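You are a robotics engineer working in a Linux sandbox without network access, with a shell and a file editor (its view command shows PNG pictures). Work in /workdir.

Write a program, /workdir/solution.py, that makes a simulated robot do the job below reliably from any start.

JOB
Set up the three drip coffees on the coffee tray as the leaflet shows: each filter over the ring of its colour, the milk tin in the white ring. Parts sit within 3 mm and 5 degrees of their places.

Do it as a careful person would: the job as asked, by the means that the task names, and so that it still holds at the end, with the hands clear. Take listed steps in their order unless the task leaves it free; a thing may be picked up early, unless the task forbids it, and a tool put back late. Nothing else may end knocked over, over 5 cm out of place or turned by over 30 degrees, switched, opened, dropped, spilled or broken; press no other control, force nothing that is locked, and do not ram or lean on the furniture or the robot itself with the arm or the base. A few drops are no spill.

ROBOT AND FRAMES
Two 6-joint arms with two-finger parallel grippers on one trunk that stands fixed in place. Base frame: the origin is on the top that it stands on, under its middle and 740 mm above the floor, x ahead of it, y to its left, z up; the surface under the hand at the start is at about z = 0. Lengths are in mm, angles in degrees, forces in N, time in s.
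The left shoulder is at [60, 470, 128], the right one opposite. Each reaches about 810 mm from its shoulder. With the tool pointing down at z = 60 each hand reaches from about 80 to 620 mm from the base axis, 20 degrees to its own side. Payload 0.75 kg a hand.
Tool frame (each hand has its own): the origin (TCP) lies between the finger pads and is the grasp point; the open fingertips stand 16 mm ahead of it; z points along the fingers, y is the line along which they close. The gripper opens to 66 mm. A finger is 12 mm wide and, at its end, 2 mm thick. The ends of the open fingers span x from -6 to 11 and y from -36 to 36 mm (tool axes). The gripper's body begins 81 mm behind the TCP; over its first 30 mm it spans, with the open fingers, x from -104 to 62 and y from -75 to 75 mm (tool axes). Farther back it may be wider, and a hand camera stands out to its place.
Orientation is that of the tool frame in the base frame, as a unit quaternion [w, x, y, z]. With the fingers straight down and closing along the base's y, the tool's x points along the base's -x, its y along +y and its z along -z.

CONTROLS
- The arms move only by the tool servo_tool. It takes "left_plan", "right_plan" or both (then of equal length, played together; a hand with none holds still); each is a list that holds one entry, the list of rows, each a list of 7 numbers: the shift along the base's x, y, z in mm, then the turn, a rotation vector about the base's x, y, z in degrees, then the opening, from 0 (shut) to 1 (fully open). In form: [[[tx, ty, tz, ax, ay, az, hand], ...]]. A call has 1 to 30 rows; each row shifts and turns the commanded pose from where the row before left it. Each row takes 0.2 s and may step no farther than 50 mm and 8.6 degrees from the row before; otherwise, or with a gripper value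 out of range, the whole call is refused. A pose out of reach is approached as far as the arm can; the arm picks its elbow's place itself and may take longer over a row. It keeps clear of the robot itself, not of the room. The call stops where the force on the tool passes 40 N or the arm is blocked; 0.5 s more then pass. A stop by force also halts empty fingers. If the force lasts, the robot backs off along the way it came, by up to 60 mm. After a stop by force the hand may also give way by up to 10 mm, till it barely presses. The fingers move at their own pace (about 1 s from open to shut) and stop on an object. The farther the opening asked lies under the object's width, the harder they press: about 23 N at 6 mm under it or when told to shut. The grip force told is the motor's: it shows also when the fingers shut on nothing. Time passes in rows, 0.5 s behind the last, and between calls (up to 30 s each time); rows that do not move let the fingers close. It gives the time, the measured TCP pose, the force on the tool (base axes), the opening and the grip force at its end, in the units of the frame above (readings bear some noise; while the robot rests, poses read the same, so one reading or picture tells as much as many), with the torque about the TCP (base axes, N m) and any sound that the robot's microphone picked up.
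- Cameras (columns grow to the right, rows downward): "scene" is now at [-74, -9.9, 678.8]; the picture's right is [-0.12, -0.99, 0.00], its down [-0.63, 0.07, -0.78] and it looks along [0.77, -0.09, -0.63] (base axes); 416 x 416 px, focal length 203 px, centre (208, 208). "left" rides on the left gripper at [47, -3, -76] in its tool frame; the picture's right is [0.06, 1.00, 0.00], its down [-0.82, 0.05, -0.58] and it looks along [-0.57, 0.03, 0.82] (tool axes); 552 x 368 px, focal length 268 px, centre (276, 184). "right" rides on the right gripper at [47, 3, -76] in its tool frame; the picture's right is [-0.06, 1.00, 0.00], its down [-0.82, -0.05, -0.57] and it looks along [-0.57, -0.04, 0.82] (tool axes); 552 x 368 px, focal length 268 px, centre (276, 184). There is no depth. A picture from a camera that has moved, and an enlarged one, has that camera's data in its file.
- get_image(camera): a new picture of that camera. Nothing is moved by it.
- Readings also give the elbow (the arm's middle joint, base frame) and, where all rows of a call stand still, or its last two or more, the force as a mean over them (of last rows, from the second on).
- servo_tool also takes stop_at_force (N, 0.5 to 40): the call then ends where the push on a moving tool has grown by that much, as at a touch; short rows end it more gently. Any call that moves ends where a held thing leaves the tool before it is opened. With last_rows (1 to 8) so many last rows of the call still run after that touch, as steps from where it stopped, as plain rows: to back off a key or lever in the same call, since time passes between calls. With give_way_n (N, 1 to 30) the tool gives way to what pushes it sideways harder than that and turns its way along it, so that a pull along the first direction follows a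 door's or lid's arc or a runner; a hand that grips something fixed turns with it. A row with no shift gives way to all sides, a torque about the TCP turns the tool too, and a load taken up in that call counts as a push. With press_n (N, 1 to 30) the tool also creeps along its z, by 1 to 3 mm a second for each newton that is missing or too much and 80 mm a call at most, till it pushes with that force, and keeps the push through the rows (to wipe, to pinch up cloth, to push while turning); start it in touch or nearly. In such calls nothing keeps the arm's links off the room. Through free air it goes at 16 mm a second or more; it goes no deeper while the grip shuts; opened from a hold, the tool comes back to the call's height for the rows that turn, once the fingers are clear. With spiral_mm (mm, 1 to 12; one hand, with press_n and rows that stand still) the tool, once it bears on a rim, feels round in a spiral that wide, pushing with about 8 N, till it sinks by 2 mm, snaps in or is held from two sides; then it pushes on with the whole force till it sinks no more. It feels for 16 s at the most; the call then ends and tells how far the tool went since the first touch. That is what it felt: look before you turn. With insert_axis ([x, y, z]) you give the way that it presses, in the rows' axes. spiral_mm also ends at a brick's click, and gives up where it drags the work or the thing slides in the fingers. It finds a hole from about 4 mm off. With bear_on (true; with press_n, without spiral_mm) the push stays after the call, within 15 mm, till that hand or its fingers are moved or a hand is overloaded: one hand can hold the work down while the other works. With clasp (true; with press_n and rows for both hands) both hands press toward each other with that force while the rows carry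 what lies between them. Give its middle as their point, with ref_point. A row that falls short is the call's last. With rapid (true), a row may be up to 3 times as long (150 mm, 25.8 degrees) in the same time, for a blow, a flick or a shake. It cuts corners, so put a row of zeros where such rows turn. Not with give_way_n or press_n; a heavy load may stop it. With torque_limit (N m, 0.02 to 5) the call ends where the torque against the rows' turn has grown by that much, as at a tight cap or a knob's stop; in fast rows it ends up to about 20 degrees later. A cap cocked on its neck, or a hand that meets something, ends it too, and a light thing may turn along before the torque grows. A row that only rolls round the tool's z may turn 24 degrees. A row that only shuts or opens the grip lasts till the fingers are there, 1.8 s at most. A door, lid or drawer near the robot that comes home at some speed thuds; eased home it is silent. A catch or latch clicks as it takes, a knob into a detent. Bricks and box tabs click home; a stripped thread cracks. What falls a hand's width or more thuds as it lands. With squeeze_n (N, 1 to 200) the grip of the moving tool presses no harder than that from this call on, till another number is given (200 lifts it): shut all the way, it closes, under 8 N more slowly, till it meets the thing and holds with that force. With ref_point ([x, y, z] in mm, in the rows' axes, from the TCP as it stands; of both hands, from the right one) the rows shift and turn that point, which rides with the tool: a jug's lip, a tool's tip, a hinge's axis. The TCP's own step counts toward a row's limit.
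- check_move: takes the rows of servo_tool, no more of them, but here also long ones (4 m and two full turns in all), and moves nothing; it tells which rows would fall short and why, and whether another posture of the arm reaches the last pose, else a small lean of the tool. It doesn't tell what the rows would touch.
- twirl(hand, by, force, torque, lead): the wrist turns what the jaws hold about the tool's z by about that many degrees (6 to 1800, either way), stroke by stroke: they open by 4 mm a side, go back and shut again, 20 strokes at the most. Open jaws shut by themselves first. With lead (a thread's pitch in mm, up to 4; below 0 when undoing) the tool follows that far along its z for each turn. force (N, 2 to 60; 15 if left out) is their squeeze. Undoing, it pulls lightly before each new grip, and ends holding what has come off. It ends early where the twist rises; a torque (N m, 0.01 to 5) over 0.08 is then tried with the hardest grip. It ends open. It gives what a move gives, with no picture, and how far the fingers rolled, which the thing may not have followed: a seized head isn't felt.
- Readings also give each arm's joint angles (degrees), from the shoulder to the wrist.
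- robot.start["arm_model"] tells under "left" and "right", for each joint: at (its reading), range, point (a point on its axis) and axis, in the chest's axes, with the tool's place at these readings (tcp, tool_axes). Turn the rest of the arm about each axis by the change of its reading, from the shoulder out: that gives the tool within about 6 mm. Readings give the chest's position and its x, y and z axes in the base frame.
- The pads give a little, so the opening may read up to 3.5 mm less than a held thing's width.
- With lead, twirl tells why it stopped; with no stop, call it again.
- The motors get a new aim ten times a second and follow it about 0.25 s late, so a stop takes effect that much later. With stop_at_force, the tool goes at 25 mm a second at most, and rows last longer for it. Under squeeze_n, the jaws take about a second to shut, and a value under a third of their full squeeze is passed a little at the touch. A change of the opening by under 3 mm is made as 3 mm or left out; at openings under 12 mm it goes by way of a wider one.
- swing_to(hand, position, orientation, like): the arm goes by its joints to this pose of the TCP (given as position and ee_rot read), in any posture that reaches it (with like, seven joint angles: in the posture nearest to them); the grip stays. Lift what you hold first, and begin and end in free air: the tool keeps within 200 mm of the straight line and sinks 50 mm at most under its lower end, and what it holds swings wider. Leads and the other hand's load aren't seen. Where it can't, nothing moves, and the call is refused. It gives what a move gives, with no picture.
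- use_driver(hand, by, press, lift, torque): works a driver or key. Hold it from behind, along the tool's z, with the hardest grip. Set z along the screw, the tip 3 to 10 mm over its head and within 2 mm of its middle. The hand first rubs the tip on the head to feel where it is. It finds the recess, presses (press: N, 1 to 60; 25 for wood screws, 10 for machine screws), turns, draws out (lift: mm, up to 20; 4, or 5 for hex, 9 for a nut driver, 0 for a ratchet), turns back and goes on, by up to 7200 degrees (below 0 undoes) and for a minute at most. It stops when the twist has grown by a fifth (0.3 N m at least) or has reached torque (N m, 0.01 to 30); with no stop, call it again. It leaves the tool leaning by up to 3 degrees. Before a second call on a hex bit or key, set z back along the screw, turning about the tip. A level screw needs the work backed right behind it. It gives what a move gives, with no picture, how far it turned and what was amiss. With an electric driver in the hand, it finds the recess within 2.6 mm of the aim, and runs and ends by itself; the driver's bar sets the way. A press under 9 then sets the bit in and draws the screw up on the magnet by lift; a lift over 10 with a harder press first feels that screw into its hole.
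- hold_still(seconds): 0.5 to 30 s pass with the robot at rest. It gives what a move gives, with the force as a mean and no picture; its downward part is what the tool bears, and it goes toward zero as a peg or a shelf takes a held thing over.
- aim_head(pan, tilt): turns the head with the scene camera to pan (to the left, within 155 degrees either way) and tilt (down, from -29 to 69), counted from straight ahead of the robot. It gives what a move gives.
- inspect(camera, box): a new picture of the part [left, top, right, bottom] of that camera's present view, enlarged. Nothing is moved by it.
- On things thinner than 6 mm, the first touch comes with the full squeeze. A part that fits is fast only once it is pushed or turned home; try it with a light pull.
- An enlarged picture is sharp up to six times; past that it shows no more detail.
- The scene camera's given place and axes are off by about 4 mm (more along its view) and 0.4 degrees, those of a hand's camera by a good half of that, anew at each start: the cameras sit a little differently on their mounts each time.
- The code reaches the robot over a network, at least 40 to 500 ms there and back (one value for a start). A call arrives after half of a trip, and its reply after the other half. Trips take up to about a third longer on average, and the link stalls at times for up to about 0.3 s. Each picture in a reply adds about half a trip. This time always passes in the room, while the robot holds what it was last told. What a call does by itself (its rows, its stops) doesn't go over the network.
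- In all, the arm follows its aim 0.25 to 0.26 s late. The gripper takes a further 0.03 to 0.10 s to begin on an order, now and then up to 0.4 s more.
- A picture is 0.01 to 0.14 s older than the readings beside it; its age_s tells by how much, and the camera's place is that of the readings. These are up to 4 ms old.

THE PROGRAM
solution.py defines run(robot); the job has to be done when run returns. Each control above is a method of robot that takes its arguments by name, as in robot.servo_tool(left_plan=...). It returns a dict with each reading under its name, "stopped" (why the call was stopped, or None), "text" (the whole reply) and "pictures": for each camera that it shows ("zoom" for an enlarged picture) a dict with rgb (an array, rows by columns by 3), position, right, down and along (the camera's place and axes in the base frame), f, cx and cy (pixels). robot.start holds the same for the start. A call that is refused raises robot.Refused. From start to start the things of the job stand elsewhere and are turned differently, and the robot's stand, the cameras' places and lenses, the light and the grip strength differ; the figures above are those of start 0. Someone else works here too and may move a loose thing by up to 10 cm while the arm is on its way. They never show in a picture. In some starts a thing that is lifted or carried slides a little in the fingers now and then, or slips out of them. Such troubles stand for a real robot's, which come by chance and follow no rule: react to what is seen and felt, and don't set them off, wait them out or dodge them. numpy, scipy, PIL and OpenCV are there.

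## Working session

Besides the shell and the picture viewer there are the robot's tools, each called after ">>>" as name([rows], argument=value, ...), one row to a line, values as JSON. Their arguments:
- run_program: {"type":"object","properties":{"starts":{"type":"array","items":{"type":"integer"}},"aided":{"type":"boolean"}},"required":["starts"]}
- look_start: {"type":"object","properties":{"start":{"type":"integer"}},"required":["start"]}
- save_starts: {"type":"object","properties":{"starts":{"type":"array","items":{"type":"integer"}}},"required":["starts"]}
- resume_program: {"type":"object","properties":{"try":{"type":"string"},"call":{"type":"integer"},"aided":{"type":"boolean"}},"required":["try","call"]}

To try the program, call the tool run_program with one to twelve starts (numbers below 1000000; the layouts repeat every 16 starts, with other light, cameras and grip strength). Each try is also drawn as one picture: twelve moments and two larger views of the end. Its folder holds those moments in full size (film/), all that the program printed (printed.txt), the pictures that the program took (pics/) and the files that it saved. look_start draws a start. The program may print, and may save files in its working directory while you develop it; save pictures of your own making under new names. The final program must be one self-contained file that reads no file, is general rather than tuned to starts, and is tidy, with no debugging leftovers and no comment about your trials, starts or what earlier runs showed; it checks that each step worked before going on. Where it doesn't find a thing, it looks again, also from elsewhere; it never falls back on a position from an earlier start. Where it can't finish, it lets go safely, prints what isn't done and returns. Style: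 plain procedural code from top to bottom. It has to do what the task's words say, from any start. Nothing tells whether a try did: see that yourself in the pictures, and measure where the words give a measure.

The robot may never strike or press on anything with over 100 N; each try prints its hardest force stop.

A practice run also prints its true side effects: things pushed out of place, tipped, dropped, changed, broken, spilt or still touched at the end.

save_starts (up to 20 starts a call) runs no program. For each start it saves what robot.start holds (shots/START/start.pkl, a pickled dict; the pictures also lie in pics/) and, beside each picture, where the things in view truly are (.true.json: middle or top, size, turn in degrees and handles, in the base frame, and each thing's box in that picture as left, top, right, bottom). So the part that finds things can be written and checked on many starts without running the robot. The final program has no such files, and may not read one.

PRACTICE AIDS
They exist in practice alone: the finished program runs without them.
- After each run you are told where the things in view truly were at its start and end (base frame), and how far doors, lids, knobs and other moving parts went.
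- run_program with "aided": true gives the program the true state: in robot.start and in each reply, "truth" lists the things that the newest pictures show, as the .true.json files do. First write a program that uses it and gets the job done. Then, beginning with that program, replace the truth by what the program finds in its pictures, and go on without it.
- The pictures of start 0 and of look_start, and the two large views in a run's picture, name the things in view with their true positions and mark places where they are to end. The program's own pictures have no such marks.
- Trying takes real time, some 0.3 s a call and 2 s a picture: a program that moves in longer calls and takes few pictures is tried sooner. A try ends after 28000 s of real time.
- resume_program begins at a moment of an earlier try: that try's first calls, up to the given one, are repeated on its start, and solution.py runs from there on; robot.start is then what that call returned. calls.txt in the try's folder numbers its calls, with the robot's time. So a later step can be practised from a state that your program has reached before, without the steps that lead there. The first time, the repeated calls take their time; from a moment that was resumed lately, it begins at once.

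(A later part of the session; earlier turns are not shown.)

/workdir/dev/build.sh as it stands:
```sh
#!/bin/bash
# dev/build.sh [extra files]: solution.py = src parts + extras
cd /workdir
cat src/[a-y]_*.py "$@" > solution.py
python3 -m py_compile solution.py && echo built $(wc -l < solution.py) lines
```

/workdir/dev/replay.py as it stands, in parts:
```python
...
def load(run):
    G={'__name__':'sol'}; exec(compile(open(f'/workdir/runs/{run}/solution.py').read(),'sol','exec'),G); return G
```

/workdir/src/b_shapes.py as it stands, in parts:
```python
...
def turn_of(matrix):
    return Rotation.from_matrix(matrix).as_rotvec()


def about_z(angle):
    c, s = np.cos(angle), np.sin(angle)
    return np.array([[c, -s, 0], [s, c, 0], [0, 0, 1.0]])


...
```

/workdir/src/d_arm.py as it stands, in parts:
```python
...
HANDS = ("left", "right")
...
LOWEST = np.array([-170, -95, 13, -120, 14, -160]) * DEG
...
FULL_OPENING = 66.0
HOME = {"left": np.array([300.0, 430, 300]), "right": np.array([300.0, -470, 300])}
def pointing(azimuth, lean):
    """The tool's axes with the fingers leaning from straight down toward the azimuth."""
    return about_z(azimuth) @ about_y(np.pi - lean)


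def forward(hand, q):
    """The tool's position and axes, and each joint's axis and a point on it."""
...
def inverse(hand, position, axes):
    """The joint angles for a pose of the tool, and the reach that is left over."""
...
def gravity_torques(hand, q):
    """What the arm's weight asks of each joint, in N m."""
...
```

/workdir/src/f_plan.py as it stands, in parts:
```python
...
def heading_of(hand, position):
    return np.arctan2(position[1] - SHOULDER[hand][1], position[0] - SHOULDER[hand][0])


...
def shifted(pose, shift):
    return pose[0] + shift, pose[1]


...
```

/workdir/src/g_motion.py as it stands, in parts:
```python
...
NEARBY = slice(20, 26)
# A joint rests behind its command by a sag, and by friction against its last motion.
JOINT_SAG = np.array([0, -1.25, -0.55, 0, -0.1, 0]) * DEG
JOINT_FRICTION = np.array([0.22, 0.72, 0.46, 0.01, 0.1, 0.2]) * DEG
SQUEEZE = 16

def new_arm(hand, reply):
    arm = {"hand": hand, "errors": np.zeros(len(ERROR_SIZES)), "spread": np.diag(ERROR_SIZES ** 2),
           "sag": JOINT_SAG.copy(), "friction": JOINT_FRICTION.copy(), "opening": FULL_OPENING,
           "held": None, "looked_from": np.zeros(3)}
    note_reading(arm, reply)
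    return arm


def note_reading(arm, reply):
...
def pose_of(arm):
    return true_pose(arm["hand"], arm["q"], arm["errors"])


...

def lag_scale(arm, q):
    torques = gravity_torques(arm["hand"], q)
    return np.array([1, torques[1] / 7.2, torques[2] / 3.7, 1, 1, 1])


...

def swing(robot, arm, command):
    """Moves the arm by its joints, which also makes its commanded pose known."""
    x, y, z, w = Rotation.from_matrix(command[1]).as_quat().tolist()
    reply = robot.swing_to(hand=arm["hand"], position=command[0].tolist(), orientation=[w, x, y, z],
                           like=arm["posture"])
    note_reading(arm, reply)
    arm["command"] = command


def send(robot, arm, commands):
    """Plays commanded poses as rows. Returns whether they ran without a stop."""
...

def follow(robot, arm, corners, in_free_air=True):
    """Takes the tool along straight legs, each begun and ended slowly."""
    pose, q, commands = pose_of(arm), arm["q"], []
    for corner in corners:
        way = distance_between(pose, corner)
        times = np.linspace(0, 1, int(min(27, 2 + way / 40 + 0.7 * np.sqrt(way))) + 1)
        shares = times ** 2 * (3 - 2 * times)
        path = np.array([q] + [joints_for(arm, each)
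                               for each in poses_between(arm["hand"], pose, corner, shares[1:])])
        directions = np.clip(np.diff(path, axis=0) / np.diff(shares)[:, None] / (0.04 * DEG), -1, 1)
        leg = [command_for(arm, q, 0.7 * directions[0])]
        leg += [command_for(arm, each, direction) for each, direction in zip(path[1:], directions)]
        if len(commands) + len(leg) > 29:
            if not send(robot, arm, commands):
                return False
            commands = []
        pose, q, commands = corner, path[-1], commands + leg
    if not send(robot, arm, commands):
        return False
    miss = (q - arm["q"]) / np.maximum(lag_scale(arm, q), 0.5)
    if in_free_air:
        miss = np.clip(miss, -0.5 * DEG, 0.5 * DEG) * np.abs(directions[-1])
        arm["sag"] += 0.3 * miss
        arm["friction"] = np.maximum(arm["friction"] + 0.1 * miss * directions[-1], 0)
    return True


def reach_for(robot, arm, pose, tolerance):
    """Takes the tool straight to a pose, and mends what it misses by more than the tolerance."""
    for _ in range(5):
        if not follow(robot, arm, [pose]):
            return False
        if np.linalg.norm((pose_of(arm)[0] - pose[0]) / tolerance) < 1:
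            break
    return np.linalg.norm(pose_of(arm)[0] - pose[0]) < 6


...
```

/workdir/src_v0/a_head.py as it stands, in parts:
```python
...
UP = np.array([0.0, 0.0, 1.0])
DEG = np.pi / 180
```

```bash
cd /workdir; ls runs/014_start3 runs/014_start3/film start0/pics; head -80 runs/014_start3/notes.txt; cat runs/014_start3/printed.txt | tail -20
```

```text
runs/014_start3:
calls.txt
film
film.png
log.pkl
notes.txt
pics
printed.txt
solution.py

runs/014_start3/film:
00_0s.png
01_48s.png
02_71s.png
03_114s.png
04_162s.png
05_210s.png
06_297s.png
07_369s.png
08_518s.png
09_716s.png
10_795s.png
11_909s.png

start0/pics:
000_left.json
000_left.png
000_right.json
000_right.png
000_scene.json
000_scene.png
 15 MOVE t5 lid:teal [500. 235.   8.] -> [480. -23.  22.] left lean 24 take -48 put 0 cost 13
 18    look f0.80 d[-4.6 -3.2  2.1] [-2.3  0.9  2.8]
 20    look f0.89 d[ 1.6  0.2 -0.8] [ 0.2 -0.1  0.1]
 22    look f0.78 d[-0.7  1.1 -2.1] [-0.1  0.   0. ] lid 0.82/116 [-0.4 -0.2  0.7] [-0.  -0.1  0. ]
 23    reach True 1 [ 0.5  1.1 -0.3]
 26    reach True 3 [ 0.2 -0.7  0.1]
 29    look f0.72 d[ 0.1 -0.1  0.2] [ 0. -0. -0.] held 0.69 [-0.1 -0.   0.2] [ 0.2  0.3 -0. ] w14.9
 32    look f0.88 d[-0.  0.  1.] [-0.1 -0.   0. ] held 0.76 [0.1 0.  0. ] [-0.   0.1  0. ] w14.9
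 35    reach True 3 [-0.2 -0.2  0.5]
 36    follow True [ 0.5 -0.3  1.1]
 37    look f0.88 d[ 0. -0.  0.] [-0. -0.  0.] held 0.75 [ 0.1 -0.  -0.1] [ 0.   0.2 -0. ] w14.9
 40    look f0.89 d[0.1 0.1 0.1] [ 0. -0. -0.] lid 0.85/115 [ 0.2 -0.3  0.4] [-0.4 -0.3  0. ]
 40 MOVE t71 lid:teal [481. -23.  22.] -> [ 374. -391.    8.] right lean 19 take 0 put 0 cost 7
 45    look f0.85 d[-2.4 -2.3  1. ] [ 1.1 -0.1  0. ]
 47    look f0.90 d[-1.3  0.  -1.3] [-0.1  0.1  0. ]
 49    look f0.90 d[-0.4 -0.5 -0.2] [ 0.  0. -0.] lid 0.82/111 [-0.1 -0.2  1. ] [ 0. -0. -0.]
 50    reach True 1 [ 0.7 -1.   0.2]
 51    reach True 1 [ 0.6 -0.   0.1]
 54    look f0.89 d[0.1 0.1 0.1] [-0. -0. -0.] held 0.78 [-0.  -0.1 -0.1] [ 0.2  0.2 -0.1] w14.7
 58    look f0.48 d[ 0.4 -0.  -0.1] [-0.  0. -0.] held 0.71 [-0.1  0.   0.2] [-0.1 -0.3  0. ] w14.7
 59    reach True 1 [-0.2  0.6 -0.7]
 60    follow True [0.5 0.9 1.7]
 61    look f0.37 d[ 0.1  0.  -0. ] [ 0. -0. -0.] held 0.72 [ 0.1 -0.1 -0.1] [ 0.1  0.2 -0. ] w14.7
 62    follow True [0.8 1.  2.8]
 63    look f0.34 d[ 0.  0. -0.] [ 0. -0. -0.] held 0.74 [ 0. -0. -0.] [ 0.  0. -0.] w14.7
 64    follow True [0.9 1.  2.8]
 65    look f0.38 d[-0.   0.  -0.1] [0. 0. 0.] held 0.73 [ 0.  0. -0.] [0.  0.1 0. ] w14.7
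 66    follow True [1.1 1.1 2.2]
 69    look f0.72 d[ 0.1  0.  -0.3] [ 0.1  0.1 -0. ] lid 0.84/114 [-0.1  0.1  0.6] [-0.  -0.5  0. ]
 69 MOVE t130 lid:red [648.  19.   8.] -> [480. -23.  22.] left lean 48 take -12 put -12 cost 31
 73    look f0.82 d[ 1.3 -0.1  0.7] [-0.1 -0.2  0.2] lid 0.79/116 [-0.3 -0.2  0.6] [0. 0. 0.]
 77    reach True 4 [ 0.  -0.3  0.1]
 82    reach True 5 [ 0.4 -0.6  2.6]
 85    look f0.77 d[-0.3  0.2 -0.9] [ 0.1  0.  -0. ] held 0.85 [-1.6  0.2 -0.2] [-0.2 -2.2  0.2] w14.7
 87    look f0.90 d[-0.7  0.1 -0.1] [-0.  0. -0.] held 0.79 [-0.1 -0.1  0.2] [ 0.1 -0.4 -0.1] w14.7
 89    reach True 2 [-0.   0.1  0.2]
 90    follow True [-0.1 -0.9  1.5]
 91    look f0.89 d[-0.2 -0.1  0.3] [-0.  0. -0.] held 0.79 [ 0.1 -0.  -0.1] [ 0.   0.1 -0. ] w14.7
 92    follow True [-0.2 -1.2  2.2]
 93    look f0.87 d[ 0. -0. -0.] [ 0.  0. -0.] held 0.76 [-0.4  0.   0.2] [-0.1 -1.1  0.1] w14.7
 96    look f0.89 d[-0.   0.1 -0.2] [ 0.  0. -0.] lid 0.81/114 [0.2 0.1 0.8] [-1.6 -1.1  0. ]
 96 MOVE t179 lid:red [481. -24.  22.] -> [ 554. -354.    8.] right lean 19 take 0 put -12 cost 5
101    look f0.89 d[0.1 0.1 0.2] [-0.  -0.1 -0. ] lid 0.80/112 [ 0.3 -1.3  1. ] [ 0.  -0.1 -0. ]
106    reach True 5 [-0.2  0.2 -1.6]
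109    reach True 3 [-0.1  0.5  0.1]
112    look f0.87 d[-0.2 -0.1  0. ] [ 0.  0. -0.] held 0.69 [-0.5 -0.1 -0. ] [-0.  -3.  -0.1] w14.7
116    look f0.74 d[-0.1  0.4 -0.5] [0. 0. 0.] held 0.74 [0.3 0.  0.7] [0.1 1.  0. ] w14.7
119    reach True 3 [-0.4  0.3 -0.6]
120    follow True [0.3 0.3 1.3]
121    look f0.74 d[ 0.1  0.1 -0.2] [-0. -0.  0.] held 0.74 [ 0. -0.  0.] [ 0.2  0.1 -0. ] w14.7
124    look f0.81 d[-0. -0.  0.] [ 0.  0. -0.] lid 0.83/112 [0.3 0.1 0.5] [-0.1 -0.5  0. ]
124 MOVE t231 tin: [333. 340.   9.] -> white left lean 24 take 12 put 0 cost 2
127    look f0.82 d[-0.7 -1.   0.3] [-0.1  0.2 -0.1] tin 0.87/158 [-0.   1.3 -1.1] [-0.3  0.4 -0.1]
128    reach True 1 [-0.  -0.8 -0.2]
132    reach True 4 [-0.4 -0.4 -0.3]
135    look f0.63 d[ 0.1  0.1 -0.1] [-0. -0.  0.] held 0.91 [0.1 0.  0.2] [0.  0.2 0. ] w49.4
139    look f0.80 d[ 0.2  0.6 -0.1] [ 0.1 -0.1  0. ] held 0.92 [ 0.1 -0.1  0. ] [ 0.1  0.1 -0. ] w49.4
141    reach True 2 [-0.2 -0.4 -1.4]
142    follow True [ 0.1 -0.3  0.7]
143    look f0.75 d[-0.  -0.   0.2] [-0. -0. -0.] held 0.91 [-0.5  0.4  0.2] [-0.3 -0.6  0.2] w49.4
146    look f0.82 d[-0.  -0.1 -0. ] [-0.  0. -0.] tin 0.80/147 [ 0.2 -0.1  0.1] [ 0.1 -0.5 -0. ]
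146    ok off [ 0.7 -0.3  0. ] 
146 MOVE t275 glass: [ 458. -450.    0.] -> teal right lean 19 take 0 put 0 cost 1
150    look f0.74 d[0.  0.4 0.1] [0. 0. 0.] glass 0.65/242 [ 0.2  0.  -0.3] [-0.  -0.1 -0. ]
151    reach True 1 [-0.8 -0.7 -0.7]
152    reach True 1 [-0.  -0.6  0.6]
155    look f0.80 d[ 0.  -0.   0.2] [-0. -0. -0.] held 0.83 [-0.3 -0.2 -0.3] [ 0.  -0.2 -0. ] w56.6
159    look f0.82 d[ 0.1 -0.4 -0.2] [-0. -0. -0.] held 0.78 [ 0.1 -0.  -0.1] [ 0.  0. -0.] w56.6
161    reach True 2 [-0.2  0.3  0.7]
162    follow True [0.4 0.5 0.5]
163    look f0.83 d[0.  0.1 0.1] [-0.  0. -0.] held 0.82 [ 0.6  0.1 -0.3] [-0.   0.5  0. ] w56.6
166    look f0.84 d[-0.2  0.   0.2] [-0. -0.  0.] glass 0.83/229 [-0.   0.2  0. ] [-0.1  0.1  0. ]
166    ok off [0.3 0.9 0. ] 
166 MOVE t314 glass: [400. 208.   8.] -> gold left lean 14 take 0 put 0 cost 1
170    look f0.79 d[ 0.1 -0.  -0.3] [0.  0.1 0. ] glass 0.69/248 [-0.  -0.1 -0.1] [-0.  0. -0.]
171    reach True 1 [ 0.1 -0.4  0.6]
173    reach True 2 [0.3 0.3 0.4]
176    look f0.84 d[ 0.  -0.1  0.1] [-0.  -0.1 -0. ] held 0.70 [ 0.   0.1 -0.2] [-0.  -0.1  0. ] w56.6
179    look f0.79 d[0.4 0.4 0.3] [ 0.1 -0.1  0.1] held 0.73 [-0. -0.  0.] [-0.  0. -0.] w56.6
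184    reach True 5 [0.5 0.5 1.3]
```

View /workdir/start0/pics/000_scene.png

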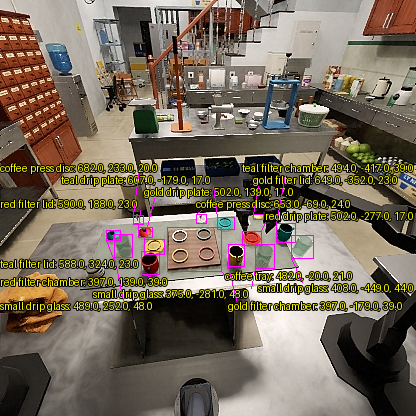

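View /workdir/runs/014_start3/film.png

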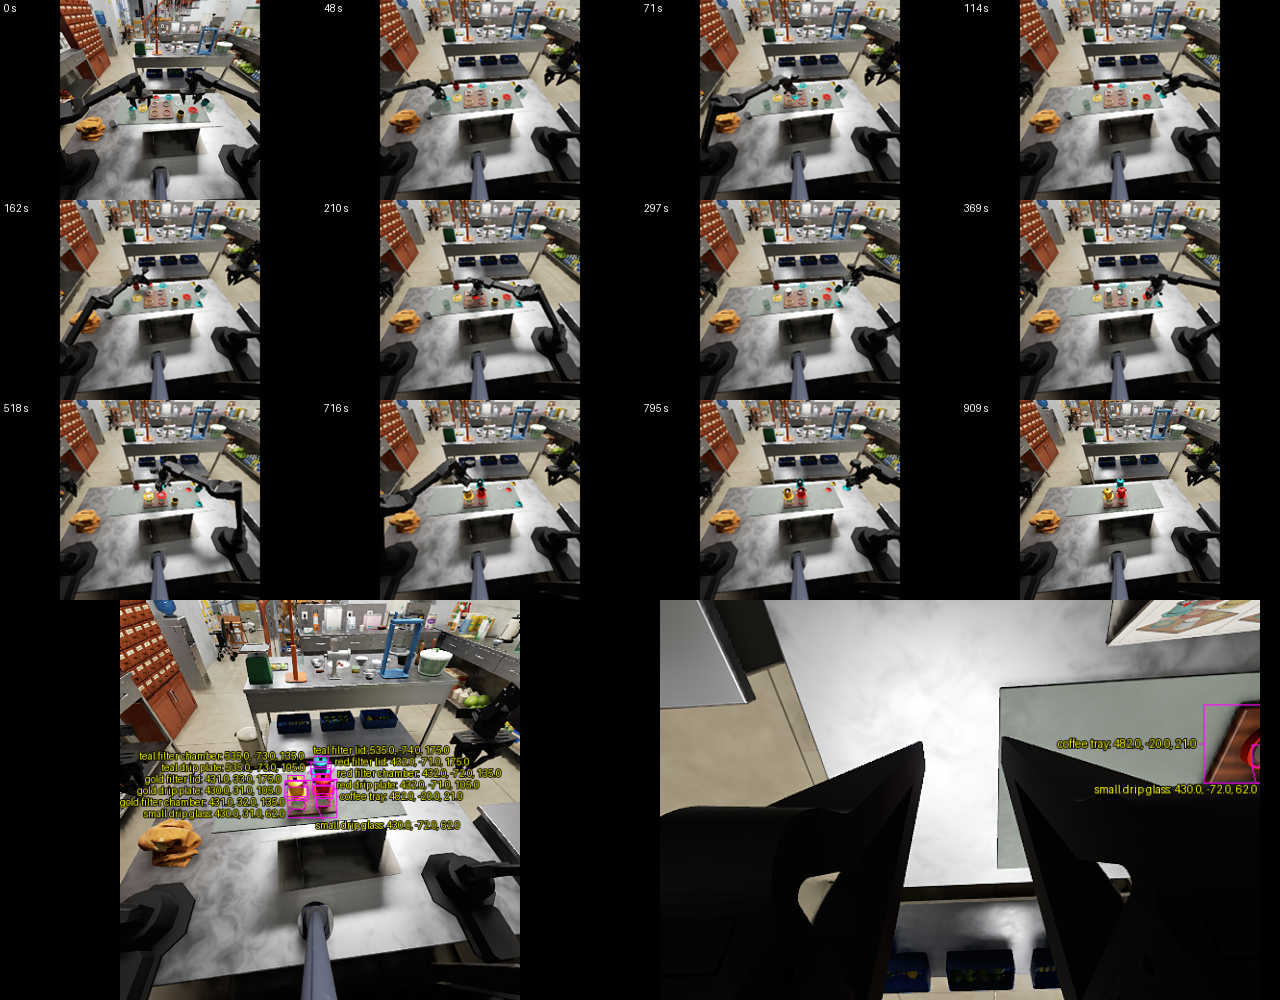

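```bash
cd /workdir; python3 dev/track.py 014_start3 014_start13 014_start6 | cut -c1-260; grep -c MOVE runs/014_*/notes.txt
```

```text
== 014_start3
  glass:teal    163(0,1) | est  [0.3 0.9 0. ] 
  glass:gold    186(0,-1) | est  [ 0.1 -0.8 0. ] 
  glass:red     204(0,0) 273[plate:red](0,1) 277[plate:red](0,0) | est  [0.1 0.5 0. ] 
  plate:teal    227(0,0) 230(1,-1) | est  [ 1. -0.6 73.8] 
  plate:gold    251(1,-1) 387[disc:gold](0,-1) | est  [ 1. -0.5 73.5] 
  plate:red     269(1,0) 273(1,1) 339[chamber:red](2,1) 406[disc:red](1,1) 408[disc:red](2,1) | est  [ 1.3 0.9 73.5] 
  chamber:teal  294(1,-1 y0) | est  [ 0.3 -0.9 82.5] yaw -0.0
  chamber:gold  318(1,0 y0) 321(2,0 y0) 387[disc:gold](1,0 y0) | est  [ 1.6 0.3 82.5] yaw -0.1
  chamber:red   339(1,0 y0) 411[disc:red](2,0 y0) | est  [ 0.7 0.6 82.3] yaw -0.1
  disc:teal     363(1,0 t1) 366(1,0) | est  [ 0.4 0.2 104.5] 
  disc:gold     387(1,0) | est  [ 0.8 1. 104.8] 
  disc:red      406(0,1) 408(1,1 t1) 411(1,2) | est  [ 0.8 1.7 104.5] 
  lid:teal      432(1,-2) | est  [ 1.3 -1.1 138.7] 
  lid:gold      455(2,1 t2) 458(1,1) | est  [ 1.6 0.9 138.7] 
  lid:red       479(2,1 t2) 482(2,1) | est  [ 1.9 1.5 138.7] 
== 014_start13
  glass:teal    183(0,0) 245[plate:teal](1,0) 248[plate:teal](0,0) 446[disc:red](1,0) | est  [ 0.4 -0. 0. ] 
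  glass:gold    204(1,-1 t1) 207(1,-1) | est  [ 0.1 -0.8 0. ] 
  glass:red     226(1,0) | est  [0.6 0.3 0. ] 
  plate:teal    243(1,1 t1) 245(1,1) 248(2,-1) 303[chamber:teal](2,0) | est  [ 1.7 -0.6 73.7] 
  plate:gold    264(2,0) 266(0,0 t1) 268(1,1) 272(-1,0) 481[lid:gold](0,0) | est  [-0.8 0. 73.5] 
  plate:red     286(1,0) 289(2,-1) 443[disc:red](3,0) 446[disc:red](2,0) 508[lid:red](2,-1) | est  [ 1.8 -0.8 73.5] 
  chamber:teal  303(1,0 y0) 306(2,0 y0) | est  [ 1.3 -0. 82.2] yaw 0.3
  chamber:gold  326(-1,-1 y0) 481[lid:gold](0,0 y0 t1) 484[lid:gold](0,0 y0) | est  [-1.4 -0.6 82.3] yaw 0.3
  chamber:red   346(2,0 y7) 349(2,-1 y7) 443[disc:red](3,0 y7 t1) 446[disc:red](3,0 y7) 508[lid:red](2,0 y7) 510[lid:red](3,-1 y7) 513[lid:red](3,0 y7) | est  [ 1.4 -0.4 82.2] yaw 0.3
  disc:teal     374(0,0) | est  [ -0.3 0.5 104.4] 
  disc:gold     398(1,0) 401(0,0) 481[lid:gold](1,0 t1) 484[lid:gold](1,0) | est  [ -0.8 0.8 104.6] 
  tin:white     418[disc:red](1,-1) | est  [0.1 0.2 0. ] 
  disc:red      443(2,0 t1) 446(1,0) 510[lid:red](2,-1) 513[lid:red](1,-1) | est  [ 0.6 -0.2 104.4] 
  lid:teal      459(1,0) | est  [ 1.3 0.4 138.5] 
  lid:gold      479(0,0 t3) 481(1,0 t1) 484(1,0) | est  [ 0.1 -0.3 138.7] 
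  lid:red       506(3,-1 t3) 508(2,-2 t2) 510(3,-2) | est  [ 2.8 -1.6 138.3] 
== 014_start6
  glass:teal    101(-1,-1) | est  [-0.6 -0.3 0. ] 
  glass:gold    124(1,0) | est  [ 1. -0.2 0. ] 
  glass:red     143(0,0) 383[disc:red](1,0) 387[disc:red](0,0) | est  [0.2 0.3 0. ] 
  plate:teal    165(0,0 t1) 167(0,0) 307[disc:teal](0,-1) 404[lid:teal](1,0) 408[lid:teal](0,0) 412[lid:teal](1,0) | est  [ 0.8 0.7 73.7] 
  plate:gold    189(1,-2) 256[chamber:gold](2,0) 330[disc:gold](3,0) | est  [ 1.3 -1.7 73.5] 
  plate:red     209(2,1) 211(1,1) 214(-1,1) 283[chamber:red](0,0) 383[disc:red](1,1) 387[disc:red](1,0) | est  [-1. 1.2 73.5] 
  chamber:teal  234(0,1 y0) 307[disc:teal](-1,0 y0) 404[lid:teal](0,1 y-1) 406[lid:teal](0,1 y0) | est  [ 0.1 1.4 82.3] yaw 0.0
  chamber:gold  254(2,-2 y-3 t2) 256(2,0 y-2 t2) 259(2,0 y-3) 330[disc:gold](3,0 y-3) 434[lid:gold](3,0 y-4) | est  [ 1.5 -0.7 82.1] yaw -2.0
  chamber:red   283(1,-1 y0) 383[disc:red](2,0 y0) 387[disc:red](2,-1 y1) 455[lid:red](2,-1 y1 t1) 457[lid:red](2,-1 y2 t1) 461[lid:red](1,0 y2) | est  [ 0.7 -0.7 82.1] yaw -0.3
  disc:teal     307(0,0 t1) 310(0,0) 404[lid:teal](1,1) 406[lid:teal](1,0) 408[lid:teal](0,0) 412[lid:teal](1,0) | est  [ -0.5 0.4 104.2] 
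  disc:gold     330(2,0) 431[lid:gold](2,1) | est  [ 0.7 1.1 104.2] 
  disc:red      379(1,0) 381(2,-1) 383(3,1) 387(3,0) 455[lid:red](3,-1 t1) 461[lid:red](2,0) | est  [ 2. 0.6 104.3] 
  lid:teal      404(2,0 t3) 406(2,1 t2) 408(1,1 t3) 412(1,1) | est  [ 1. 1.6 138.1] 
  lid:gold      427(3,1 t3) 429(3,0 t2) 431(3,1) 434(3,0) | est  [ 2.3 0.9 138.2] 
  tin:white     439[lid:red](1,0) | est  [0.6 0.2 0. ] 
  lid:red       453(1,0 t5) 455(1,-1 t5) 457(1,-2 t5) 461(1,-1) | est  [ 0.6 -0.8 138.2] 
runs/014_start10/notes.txt:9
runs/014_start12/notes.txt:5
runs/014_start13/notes.txt:22
runs/014_start14/notes.txt:22
runs/014_start15/notes.txt:15
runs/014_start2/notes.txt:18
runs/014_start3/notes.txt:20
runs/014_start5/notes.txt:18
runs/014_start6/notes.txt:19
runs/014_start7/notes.txt:21
runs/014_start8/notes.txt:7
```

```bash
cd /workdir; cat > dev/t36.py <<'E'
from lib import *
log=pickle.load(open('/workdir/runs/015_start3/log.pkl','rb'))
np.set_printoptions(precision=2,suppress=True,linewidth=200,formatter={'float':lambda v:'%6.2f'%v})
p=None
for k,(tag,c,ja,read,cmd,t) in enumerate(log[:len(log)//2]):
    q=ja[[0,1,3,4,5,6]]
    if k<12 or tag in('j0','j1','j2') and k%1==0:
        print('%-6s'%tag,'c-q',c/DEG-q,'q',q[:5], 'ja2 %.2f'%ja[2])
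E
cd dev && OMP_NUM_THREADS=1 python3 t36.py
```

```text
still  c-q [  0.20  -0.90  -0.30   0.10  -0.80  -0.40] q [  9.80  30.90  37.30  -0.10  85.80] ja2 0.00
still  c-q [  0.20  -0.90  -0.30   0.10  -0.80  -0.40] q [  9.80  30.90  37.30  -0.10  85.80] ja2 0.00
still  c-q [  0.10  -0.90  -0.20   0.10  -0.80  -0.40] q [  9.90  30.90  37.20  -0.10  85.80] ja2 0.00
still  c-q [  0.10  -0.90  -0.20   0.10  -0.80  -0.40] q [  9.90  30.90  37.20  -0.10  85.80] ja2 0.00
still  c-q [  0.10  -1.00  -0.20   0.10  -0.80  -0.40] q [  9.90  31.00  37.20  -0.10  85.80] ja2 0.00
still  c-q [  0.10  -1.00  -0.20   0.10  -0.80  -0.40] q [  9.90  31.00  37.20  -0.10  85.80] ja2 0.00
still  c-q [  0.10  -1.00  -0.10   0.10  -0.80  -0.40] q [  9.90  31.00  37.10  -0.10  85.80] ja2 0.00
still  c-q [  0.10  -1.00  -0.10   0.10  -0.80  -0.40] q [  9.90  31.00  37.10  -0.10  85.80] ja2 0.00
hold   c-q [  0.10  -1.00  -0.00   0.10  -0.80  -0.40] q [  9.90  31.00  37.00  -0.10  85.80] ja2 0.00
hold   c-q [  0.10  -1.00  -0.00   0.10  -0.80  -0.40] q [  9.90  31.00  37.00  -0.10  85.80] ja2 0.00
j0     c-q [  0.20  -1.00   0.00   0.10  -0.80  -0.40] q [  9.90  31.00  37.00  -0.10  85.80] ja2 0.00
j0     c-q [  0.30  -1.10   0.00   0.10  -0.80  -0.40] q [  9.90  31.10  37.00  -0.10  85.80] ja2 0.00
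j0     c-q [  0.30  -1.10   0.00   0.10  -0.80  -0.40] q [ 10.00  31.10  37.00  -0.10  85.80] ja2 0.00
j0     c-q [  0.30  -1.00  -0.10  -0.20  -0.40  -0.10] q [ 10.10  31.00  37.10   0.20  85.40] ja2 0.00
j0     c-q [  0.40  -1.00  -0.70   0.10   0.20  -0.10] q [ 10.10  31.00  37.70  -0.10  84.80] ja2 0.00
j0     c-q [  0.40  -1.10  -0.70   0.00  -0.10  -0.10] q [ 10.20  31.10  37.70   0.00  85.10] ja2 0.00
j0     c-q [  0.30  -1.00  -0.70  -0.00  -0.10  -0.10] q [ 10.40  31.00  37.70   0.00  85.10] ja2 0.00
j0     c-q [  0.40  -1.10  -0.70   0.00  -0.10  -0.10] q [ 10.40  31.10  37.70   0.00  85.10] ja2 0.00
j0     c-q [  0.30  -1.00  -0.70   0.00  -0.00  -0.10] q [ 10.60  31.00  37.70   0.00  85.00] ja2 0.00
j0     c-q [  0.40  -1.10  -0.70  -0.10  -0.30  -0.10] q [ 10.60  31.10  37.70   0.10  85.30] ja2 0.00
j0     c-q [  0.30  -1.10  -0.60  -0.10  -0.50  -0.10] q [ 10.60  31.10  37.60   0.10  85.50] ja2 0.00
j0     c-q [  0.20  -1.10  -0.40  -0.20  -0.60  -0.10] q [ 10.60  31.10  37.40   0.20  85.60] ja2 0.00
j0     c-q [  0.10  -1.10  -0.40   0.20  -0.60  -0.10] q [ 10.60  31.10  37.40  -0.20  85.60] ja2 0.00
j0     c-q [ -0.00  -1.10  -0.10   0.20  -0.70  -0.10] q [ 10.60  31.10  37.10  -0.20  85.70] ja2 0.00
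j0     c-q [ -0.10  -1.10  -0.10   0.20  -0.60  -0.10] q [ 10.60  31.10  37.10  -0.20  85.60] ja2 0.00
j0     c-q [ -0.20  -1.10  -0.10   0.20  -0.60  -0.10] q [ 10.60  31.10  37.10  -0.20  85.60] ja2 0.00
j0     c-q [ -0.30  -1.10  -0.10   0.20  -0.60  -0.00] q [ 10.60  31.10  37.10  -0.20  85.60] ja2 0.00
j0     c-q [ -0.40  -1.10  -0.10   0.20  -0.60   0.00] q [ 10.60  31.10  37.10  -0.20  85.60] ja2 0.00
j0     c-q [ -0.40  -1.10  -0.10   0.10  -0.50   0.00] q [ 10.50  31.10  37.10  -0.10  85.50] ja2 0.00
j0     c-q [ -0.40  -1.10  -0.10   0.10  -0.50  -0.00] q [ 10.40  31.10  37.10  -0.10  85.50] ja2 0.00
j1     c-q [ -0.40  -0.85  -0.60   0.10   0.00  -0.00] q [ 10.40  31.10  37.60  -0.10  85.00] ja2 0.00
j1     c-q [ -0.40  -0.60  -0.80   0.10   0.30  -0.00] q [ 10.40  31.10  37.80  -0.10  84.70] ja2 0.00
j1     c-q [ -0.40  -0.35  -1.10   0.10   0.50  -0.00] q [ 10.40  31.10  38.10  -0.10  84.50] ja2 0.00
j1     c-q [ -0.30  -0.50  -1.00   0.20   0.10  -0.00] q [ 10.30  31.50  38.00  -0.20  84.90] ja2 0.00
j1     c-q [ -0.30  -0.55  -1.00   0.10  -0.10   0.00] q [ 10.30  31.80  38.00  -0.10  85.10] ja2 0.00
j1     c-q [ -0.30  -0.40  -1.00   0.10  -0.10  -0.00] q [ 10.30  31.90  38.00  -0.10  85.10] ja2 0.00
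j1     c-q [ -0.10  -0.65  -0.80  -0.20  -0.20   0.10] q [ 10.10  32.40  37.80   0.20  85.20] ja2 0.00
j1     c-q [ -0.10  -0.50  -0.80  -0.20   0.10   0.10] q [ 10.10  32.50  37.80   0.20  84.90] ja2 0.00
j1     c-q [ -0.10  -0.45  -0.80  -0.00   0.00   0.10] q [ 10.10  32.70  37.80   0.00  85.00] ja2 0.00
j1     c-q [ -0.10  -0.60  -0.80  -0.20  -0.10   0.10] q [ 10.10  33.10  37.80   0.20  85.10] ja2 0.00
j1     c-q [ -0.10  -0.85  -0.70  -0.20  -0.30   0.10] q [ 10.10  33.10  37.70   0.20  85.30] ja2 0.00
j1     c-q [ -0.10  -1.10  -0.40  -0.30  -0.40   0.10] q [ 10.10  33.10  37.40   0.30  85.40] ja2 0.00
j1     c-q [ -0.10  -1.35  -0.30  -0.30  -0.70   0.10] q [ 10.10  33.10  37.30   0.30  85.70] ja2 0.00
j1     c-q [ -0.10  -1.60  -0.30  -0.30  -0.40   0.10] q [ 10.10  33.10  37.30   0.30  85.40] ja2 0.00
j1     c-q [ -0.10  -1.85  -0.20  -0.30  -0.70   0.10] q [ 10.10  33.10  37.20   0.30  85.70] ja2 0.00
j1     c-q [ -0.10  -2.00  -0.30  -0.30  -0.20   0.10] q [ 10.10  33.00  37.30   0.30  85.20] ja2 0.00
j1     c-q [ -0.10  -2.25  -0.30  -0.30  -0.60   0.10] q [ 10.10  33.00  37.30   0.30  85.60] ja2 0.00
j1     c-q [ -0.10  -2.40   0.10  -0.30  -0.90   0.10] q [ 10.10  32.90  36.90   0.30  85.90] ja2 0.00
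j1     c-q [ -0.10  -2.05  -0.20  -0.20  -0.30   0.10] q [ 10.10  32.30  37.20   0.20  85.30] ja2 0.00
j1     c-q [ -0.10  -2.20  -0.00  -0.20  -0.60   0.10] q [ 10.10  32.20  37.00   0.20  85.60] ja2 0.00
j2     c-q [ -0.10  -1.70  -0.85  -0.20   0.30   0.10] q [ 10.10  31.70  38.10   0.20  84.70] ja2 0.00
j2     c-q [ -0.10  -1.60  -0.60  -0.20   0.20   0.10] q [ 10.10  31.60  38.10   0.20  84.80] ja2 0.00
j2     c-q [ -0.10  -1.50  -0.95   0.10   0.40   0.10] q [ 10.10  31.50  38.70  -0.10  84.60] ja2 0.00
j2     c-q [ -0.10  -1.50  -0.70   0.00  -0.10   0.10] q [ 10.10  31.50  38.70   0.00  85.10] ja2 0.00
j2     c-q [ -0.10  -1.50  -0.45  -0.00  -0.10   0.10] q [ 10.10  31.50  38.70   0.00  85.10] ja2 0.00
j2     c-q [ -0.10  -1.50  -0.70  -0.00   0.20   0.10] q [ 10.10  31.50  39.20   0.00  84.80] ja2 0.00
j2     c-q [ -0.10  -1.50  -0.35  -0.10  -0.50   0.10] q [ 10.10  31.50  39.10   0.10  85.50] ja2 0.00
j2     c-q [ -0.10  -1.50  -0.20  -0.10  -0.20   0.10] q [ 10.10  31.50  39.20   0.10  85.20] ja2 0.00
j2     c-q [ -0.10  -1.40  -1.25  -0.20   0.40   0.10] q [ 10.10  31.40  40.50   0.20  84.60] ja2 0.00
j2     c-q [  0.00  -1.40  -0.90  -0.20  -0.10   0.10] q [ 10.00  31.40  40.40   0.20  85.10] ja2 0.00
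j2     c-q [ -0.00  -1.40  -0.55  -0.20  -0.40   0.10] q [ 10.00  31.40  39.80   0.20  85.40] ja2 0.00
j2     c-q [ -0.00  -1.40  -0.20  -0.20  -0.80   0.10] q [ 10.00  31.40  39.20   0.20  85.80] ja2 0.00
j2     c-q [  0.00  -1.40  -0.45  -0.20  -0.30   0.10] q [ 10.00  31.40  39.20   0.20  85.30] ja2 0.00
j2     c-q [  0.00  -1.40  -0.30  -0.20  -0.70   0.10] q [ 10.00  31.40  38.80   0.20  85.70] ja2 0.00
j2     c-q [  0.00  -1.40  -0.55  -0.20  -0.40   0.10] q [ 10.00  31.40  38.80   0.20  85.40] ja2 0.00
j2     c-q [ -0.00  -1.40  -0.50  -0.20  -0.30   0.10] q [ 10.00  31.40  38.50   0.20  85.30] ja2 0.00
j2     c-q [  0.00  -1.50   0.05  -0.20  -0.90   0.10] q [ 10.00  31.50  37.70   0.20  85.90] ja2 0.00
j2     c-q [ -0.00  -1.40  -0.30  -0.20  -0.40   0.20] q [ 10.00  31.40  37.80   0.20  85.40] ja2 0.00
j2     c-q [ -0.00  -1.50  -0.25  -0.20  -0.60   0.20] q [ 10.00  31.50  37.50   0.20  85.60] ja2 0.00
j2     c-q [ -0.00  -1.40  -0.40  -0.20  -0.40   0.20] q [ 10.00  31.40  37.40   0.20  85.40] ja2 0.00
```

```bash
cd /workdir; cp -r src src_v1; grep -h "MOVE" runs/014_*/notes.txt | grep -E "(white|teal|gold|red) (left|right)" | awk '{split($4,a,":"); for(i=1;i<=NF;i++) if($i=="lean") print a[1], $(i-2), $(i-1), $(i+1)}' | sort | uniq -c | awk '{k=$2" "$3" "$4; s[k]=s[k]" "$5"x"$1} END{for(k in s) print k, s[k]}' | sort
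python3 - <<'E'
import re
s=open('/workdir/src/g_motion.py').read()
s=s.replace('''# A joint rests behind its command by a sag, and by friction against its last motion.
JOINT_SAG = np.array([0, -1.25, -0.55, 0, -0.1, 0]) * DEG
JOINT_FRICTION = np.array([0.22, 0.72, 0.46, 0.01, 0.1, 0.2]) * DEG
''','''# A joint rests off its command by a sag, and by friction against its last motion.
SAG_PER_TORQUE = np.array([0, -0.18, -0.13, -1.6, -1.0, 0]) * DEG
FRICTION = np.array([0.33, 0.15, 0, 0, 0.1, 0.2]) * DEG
FRICTION_PER_TORQUE = np.array([0, 0.09, 0.135, 0, 0, 0]) * DEG
''')
s=s.replace('''           "sag": JOINT_SAG.copy(), "friction": JOINT_FRICTION.copy(), "opening": FULL_OPENING,
           "held": None, "looked_from": np.zeros(3)}''','''           "directions": np.zeros(6), "opening": FULL_OPENING, "held": None,
           "looked_from": np.zeros(3)}''')
a=s.index('def lag_scale'); b=s.index('def swing(')
s=s[:a]+'''def lag_of(arm, q, directions):
    """How far the commands lead the joints when these come in the given directions."""
    torques = gravity_torques(arm["hand"], q)
    return SAG_PER_TORQUE * torques + directions * (FRICTION + FRICTION_PER_TORQUE * np.abs(torques))


def command_for(arm, q, directions):
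    command = q + lag_of(arm, q, directions)
    command[2] = max(command[2], LOWEST[2])
    return forward(arm["hand"], command)[:2]


'''+s[b:]
s=s.replace('def follow(robot, arm, corners, in_free_air=True):','def follow(robot, arm, corners):')
a=s.index('    if not send(robot, arm, commands):\n        return False\n    miss'); b=s.index('def reach_for')
s=s[:a]+'''    arm["directions"] = directions[-1]
    return send(robot, arm, commands)


'''+s[b:]
open('/workdir/src/g_motion.py','w').write(s)
E
cat > dev/x_exp2.py <<'E'


import pickle
from scipy.optimize import lsq_linear
def nudge(robot, arm, pose, point, mode):
    hand,q=arm['hand'],arm['q']
    now=pose_of(arm); _,_,axes,points=forward(hand,q)
    place=now[0]+now[1]@point
    miss=np.r_[pose[0]+pose[1]@point-place, turn_of(pose[1]@now[1].T)]
    slopes=np.c_[np.cross(axes,place-points),axes].T
    w=1/np.r_[0.3,0.3,0.6,1.5*DEG,1.5*DEG,1.5*DEG]
    old=arm['directions'].copy()
    low=np.full(6,-1.0); high=np.full(6,1.0)
    gain=mode.get('gain',1)
    if mode['freeze']:
        low[:3]=[-1e-6,0,-1e-6]; high[:3]=[1e-6,1,1e-6]
        if abs(miss[2])<1.0 or miss[2]>0: high[1]=1e-6; w[2]=0.1
    else:
        low[:3]=np.where(old[:3]<-.5,-1,-1e-6); high[:3]=np.where(old[:3]>.5,1,1e-6)
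        if miss[2]>0: miss[2]=0
    step=lsq_linear(np.vstack([slopes*w[:,None],np.eye(6)/(5*DEG)]),np.r_[miss*w,np.zeros(6)],(low,high)).x
    new=np.where(np.abs(step)>0.02*DEG,np.sign(step),old)
    if mode['freeze']: new[:3]=np.where(np.abs(step[:3])>0.02*DEG,new[:3],0)
    c=inverse(hand,*arm['command'])[0]
    bias=c-q-lag_of(arm,q,old)
    # keep the known lead only for joints that were moving
    arm['bias']=np.where(np.abs(old)>.5,arm['bias']+gain*(bias-arm['bias']),arm['bias']) if mode['freeze'] else arm['bias']+gain*(bias-arm['bias'])
    arm['bias'][3:]=arm['bias'][3:] if not mode['freeze'] else arm['bias'][3:]
    cq=q+step+lag_of(arm,q+step,new)+arm['bias']*np.where((np.abs(new)>.5)|(np.arange(6)>2)|(not mode['freeze']),1,0)
    arm['directions']=new
    send(robot,arm,[forward(hand,cq)[:2]]*mode.get('rows',1))
def run(robot):
    log=[]
    arms={h:new_arm(h,robot.start) for h in HANDS}
    rows = [[[0, 0, 20, 0, 0, 0, 1]] * 2]
    robot.servo_tool(left_plan=rows, right_plan=rows)
    for h,arm in arms.items(): swing(robot,arm,(HOME[h],pointing(0,0)))
    rng=np.random.default_rng(int(abs(robot.start['right_position'][0])*10))
    modes=[dict(freeze=False,gain=1),dict(freeze=False,gain=.5),dict(freeze=True,gain=1),dict(freeze=True,gain=.5)]
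    for h,xy,lean in (('right',(534,-72),28),('right',(430,-72),19),('left',(430,32),24)):
        arm=arms[h]
        for z in (130,185):
          for rep in range(2):
            for k,mode in enumerate(modes):
                p=np.r_[np.array(xy)+rng.uniform(-8,8,2),z]; pose=(p,pointing(heading_of(h,p),(lean+rng.uniform(0,8))*DEG)); point=pose[1].T@[0,0,-20]
                follow(robot,arm,[shifted(pose,np.r_[-20,0,45]),shifted(pose,28*UP)])
                def rec(tag,target):
                    now=pose_of(arm); e=about_z(-heading_of(h,p))@(now[0]+now[1]@point-target[0]-target[1]@point)
                    log.append((k,tag,h,z,lean,e,turn_of(now[1]@target[1].T)/DEG,arm['q'].copy(),inverse(h,*arm['command'])[0],arm['directions'].copy()))
                rec('a',shifted(pose,28*UP))
                follow(robot,arm,[shifted(pose,12*UP)]); rec('b',shifted(pose,12*UP)); arm['bias']=np.zeros(6)
                for i,dz in enumerate((11,11,11,7,3,3,3,3)):
                    t=shifted(pose,dz*UP); nudge(robot,arm,t,point,mode); rec('n%d'%i,t)
                note_reading(arm,robot.hold_still(seconds=2)); rec('z',t)
        follow(robot,arm,[(HOME[h],pointing(0,0))]) if xy[0]==430 else None
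    pickle.dump(log,open('log.pkl','wb'))
E
dev/build.sh dev/x_exp2.py
```

```text
chamber gold right  19x1 28x4 32x3
chamber red left  36x3 40x3
chamber red right  14x1 8x1
chamber teal right  19x1 24x1 28x6
disc gold left  14x1 19x5 28x1 36x1
disc red right  14x7 8x3
disc teal left  52x2
disc teal right  28x7 32x1
glass gold left  14x3 19x3 8x5
glass red right  0x2 8x8
glass teal right  14x1 19x7 24x2
lid gold right  24x1 28x1 32x5
lid red left  36x1 44x1 52x1 56x1
lid red right  14x2
lid teal right  24x1 28x4 32x2
plate gold left  14x5 19x1 8x1
plate gold right  14x1
plate red right  0x1 8x7
plate teal right  19x2 24x2 36x1 40x2 44x1
tin white left  24x6 28x2 36x2
built 1781 lines
```

>>> run_program(starts=[3,5], aided=true)

```text
start 3: the program ran to its end; ended at 729 s after 535 calls; force stops 0; side effects: none; picture: runs/016_start3/film.png
truly, at the start (base frame, mm): coffee tray middle [482.0, -20.0, 21.0], turned 90.0 degrees; small drip glass middle [458.0, -447.0, 40.0], turned -160.0 degrees; red drip plate middle [462.0, -307.0, 17.0], turned 85.0 degrees; red filter chamber middle [628.0, 148.0, 39.0], turned 130.0 degrees; coffee press disc middle [552.0, -188.0, 24.0], turned -23.0 degrees; red filter lid middle [649.0, 21.0, 23.0], turned -75.0 degrees; small drip glass middle [369.0, -280.0, 48.0], turned -101.0 degrees; gold drip plate middle [502.0, 139.0, 17.0], turned 90.0 degrees; gold filter chamber middle [397.0, -179.0, 39.0], turned 180.0 degrees; coffee press disc middle [594.0, -275.0, 24.0], turned 144.0 degrees; small drip glass middle [403.0, 211.0, 48.0], turned 3.0 degrees; teal drip plate middle [644.0, -110.0, 17.0], turned 95.0 degrees; teal filter chamber middle [533.0, -436.0, 36.0], turned -94.0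 degrees; coffee press disc middle [646.0, 304.0, 24.0], turned -59.0 degrees; teal filter lid middle [502.0, 237.0, 23.0], turned 90.0 degrees; small milk tin middle [331.0, 344.0, 32.0], turned 76.0 degrees
truly, at the end (base frame, mm): coffee tray middle [482.0, -20.0, 21.0], turned 90.0 degrees; small drip glass middle [458.0, -447.0, 40.0], turned -160.0 degrees; red drip plate middle [462.0, -307.0, 17.0], turned 85.0 degrees; red filter chamber middle [628.0, 148.0, 39.0], turned 130.0 degrees; coffee press disc middle [552.0, -188.0, 24.0], turned -23.0 degrees; red filter lid middle [649.0, 21.0, 23.0], turned -75.0 degrees; small drip glass middle [369.0, -280.0, 48.0], turned -101.0 degrees; gold drip plate middle [502.0, 139.0, 17.0], turned 90.0 degrees; gold filter chamber middle [397.0, -179.0, 39.0], turned 180.0 degrees; coffee press disc middle [594.0, -275.0, 24.0], turned 144.0 degrees; gold filter lid middle [639.0, -429.0, 20.0], turned 115.0 degrees; small drip glass middle [403.0, 211.0, 48.0], turned 3.0 degrees; teal drip plate middle [644.0, -110.0, 17.0], turned 95.0 degrees; teal filter chamber middle [533.0, -436.0, 36.0], turned -94.0 degrees; coffee press disc middle [646.0, 304.0, 24.0], turned -59.0 degrees; teal filter lid middle [502.0, 237.0, 23.0], turned 90.0 degrees

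start 5: the program ran to its end; ended at 770 s after 535 calls; force stops 0; side effects: none; picture: runs/016_start5/film.png
truly, at the start (base frame, mm): coffee tray middle [482.0, -20.0, 21.0], turned 90.0 degrees; small drip glass middle [371.0, -386.0, 48.0], turned 62.0 degrees; red drip plate middle [502.0, -277.0, 17.0], turned 90.0 degrees; red filter chamber middle [397.0, 139.0, 39.0], turned 180.0 degrees; coffee press disc middle [502.0, -179.0, 24.0], turned 90.0 degrees; red filter lid middle [655.0, 161.0, 23.0], turned 114.0 degrees; small drip glass middle [371.0, -280.0, 48.0], turned 4.0 degrees; gold drip plate middle [502.0, 139.0, 17.0], turned 90.0 degrees; gold filter chamber middle [397.0, -179.0, 39.0], turned 180.0 degrees; coffee press disc middle [624.0, -311.0, 24.0], turned 175.0 degrees; gold filter lid middle [647.0, -417.0, 23.0], turned 73.0 degrees; small drip glass middle [566.0, 358.0, 48.0], turned -13.0 degrees; teal drip plate middle [649.0, -184.0, 17.0], turned 102.0 degrees; teal filter chamber middle [506.0, -405.0, 39.0], turned 134.0 degrees; coffee press disc middle [633.0, 266.0, 24.0], turned -179.0 degrees; teal filter lid middle [323.0, 267.0, 19.0], turned 16.0 degrees
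truly, at the end (base frame, mm): coffee tray middle [482.0, -20.0, 21.0], turned 90.0 degrees; small drip glass middle [371.0, -386.0, 48.0], turned 62.0 degrees; red drip plate middle [502.0, -277.0, 17.0], turned 90.0 degrees; red filter chamber middle [397.0, 139.0, 39.0], turned 180.0 degrees; coffee press disc middle [502.0, -179.0, 24.0], turned 90.0 degrees; red filter lid middle [655.0, 161.0, 23.0], turned 114.0 degrees; small drip glass middle [371.0, -280.0, 48.0], turned 4.0 degrees; gold drip plate middle [502.0, 139.0, 17.0], turned 90.0 degrees; gold filter chamber middle [397.0, -179.0, 39.0], turned 180.0 degrees; coffee press disc middle [624.0, -311.0, 24.0], turned 175.0 degrees; gold filter lid middle [647.0, -417.0, 23.0], turned 73.0 degrees; small drip glass middle [566.0, 358.0, 48.0], turned -13.0 degrees; teal drip plate middle [649.0, -184.0, 17.0], turned 102.0 degrees; teal filter chamber middle [506.0, -405.0, 39.0], turned 134.0 degrees; coffee press disc middle [633.0, 266.0, 24.0], turned -179.0 degrees; teal filter lid middle [323.0, 267.0, 19.0], turned 16.0 degrees
```

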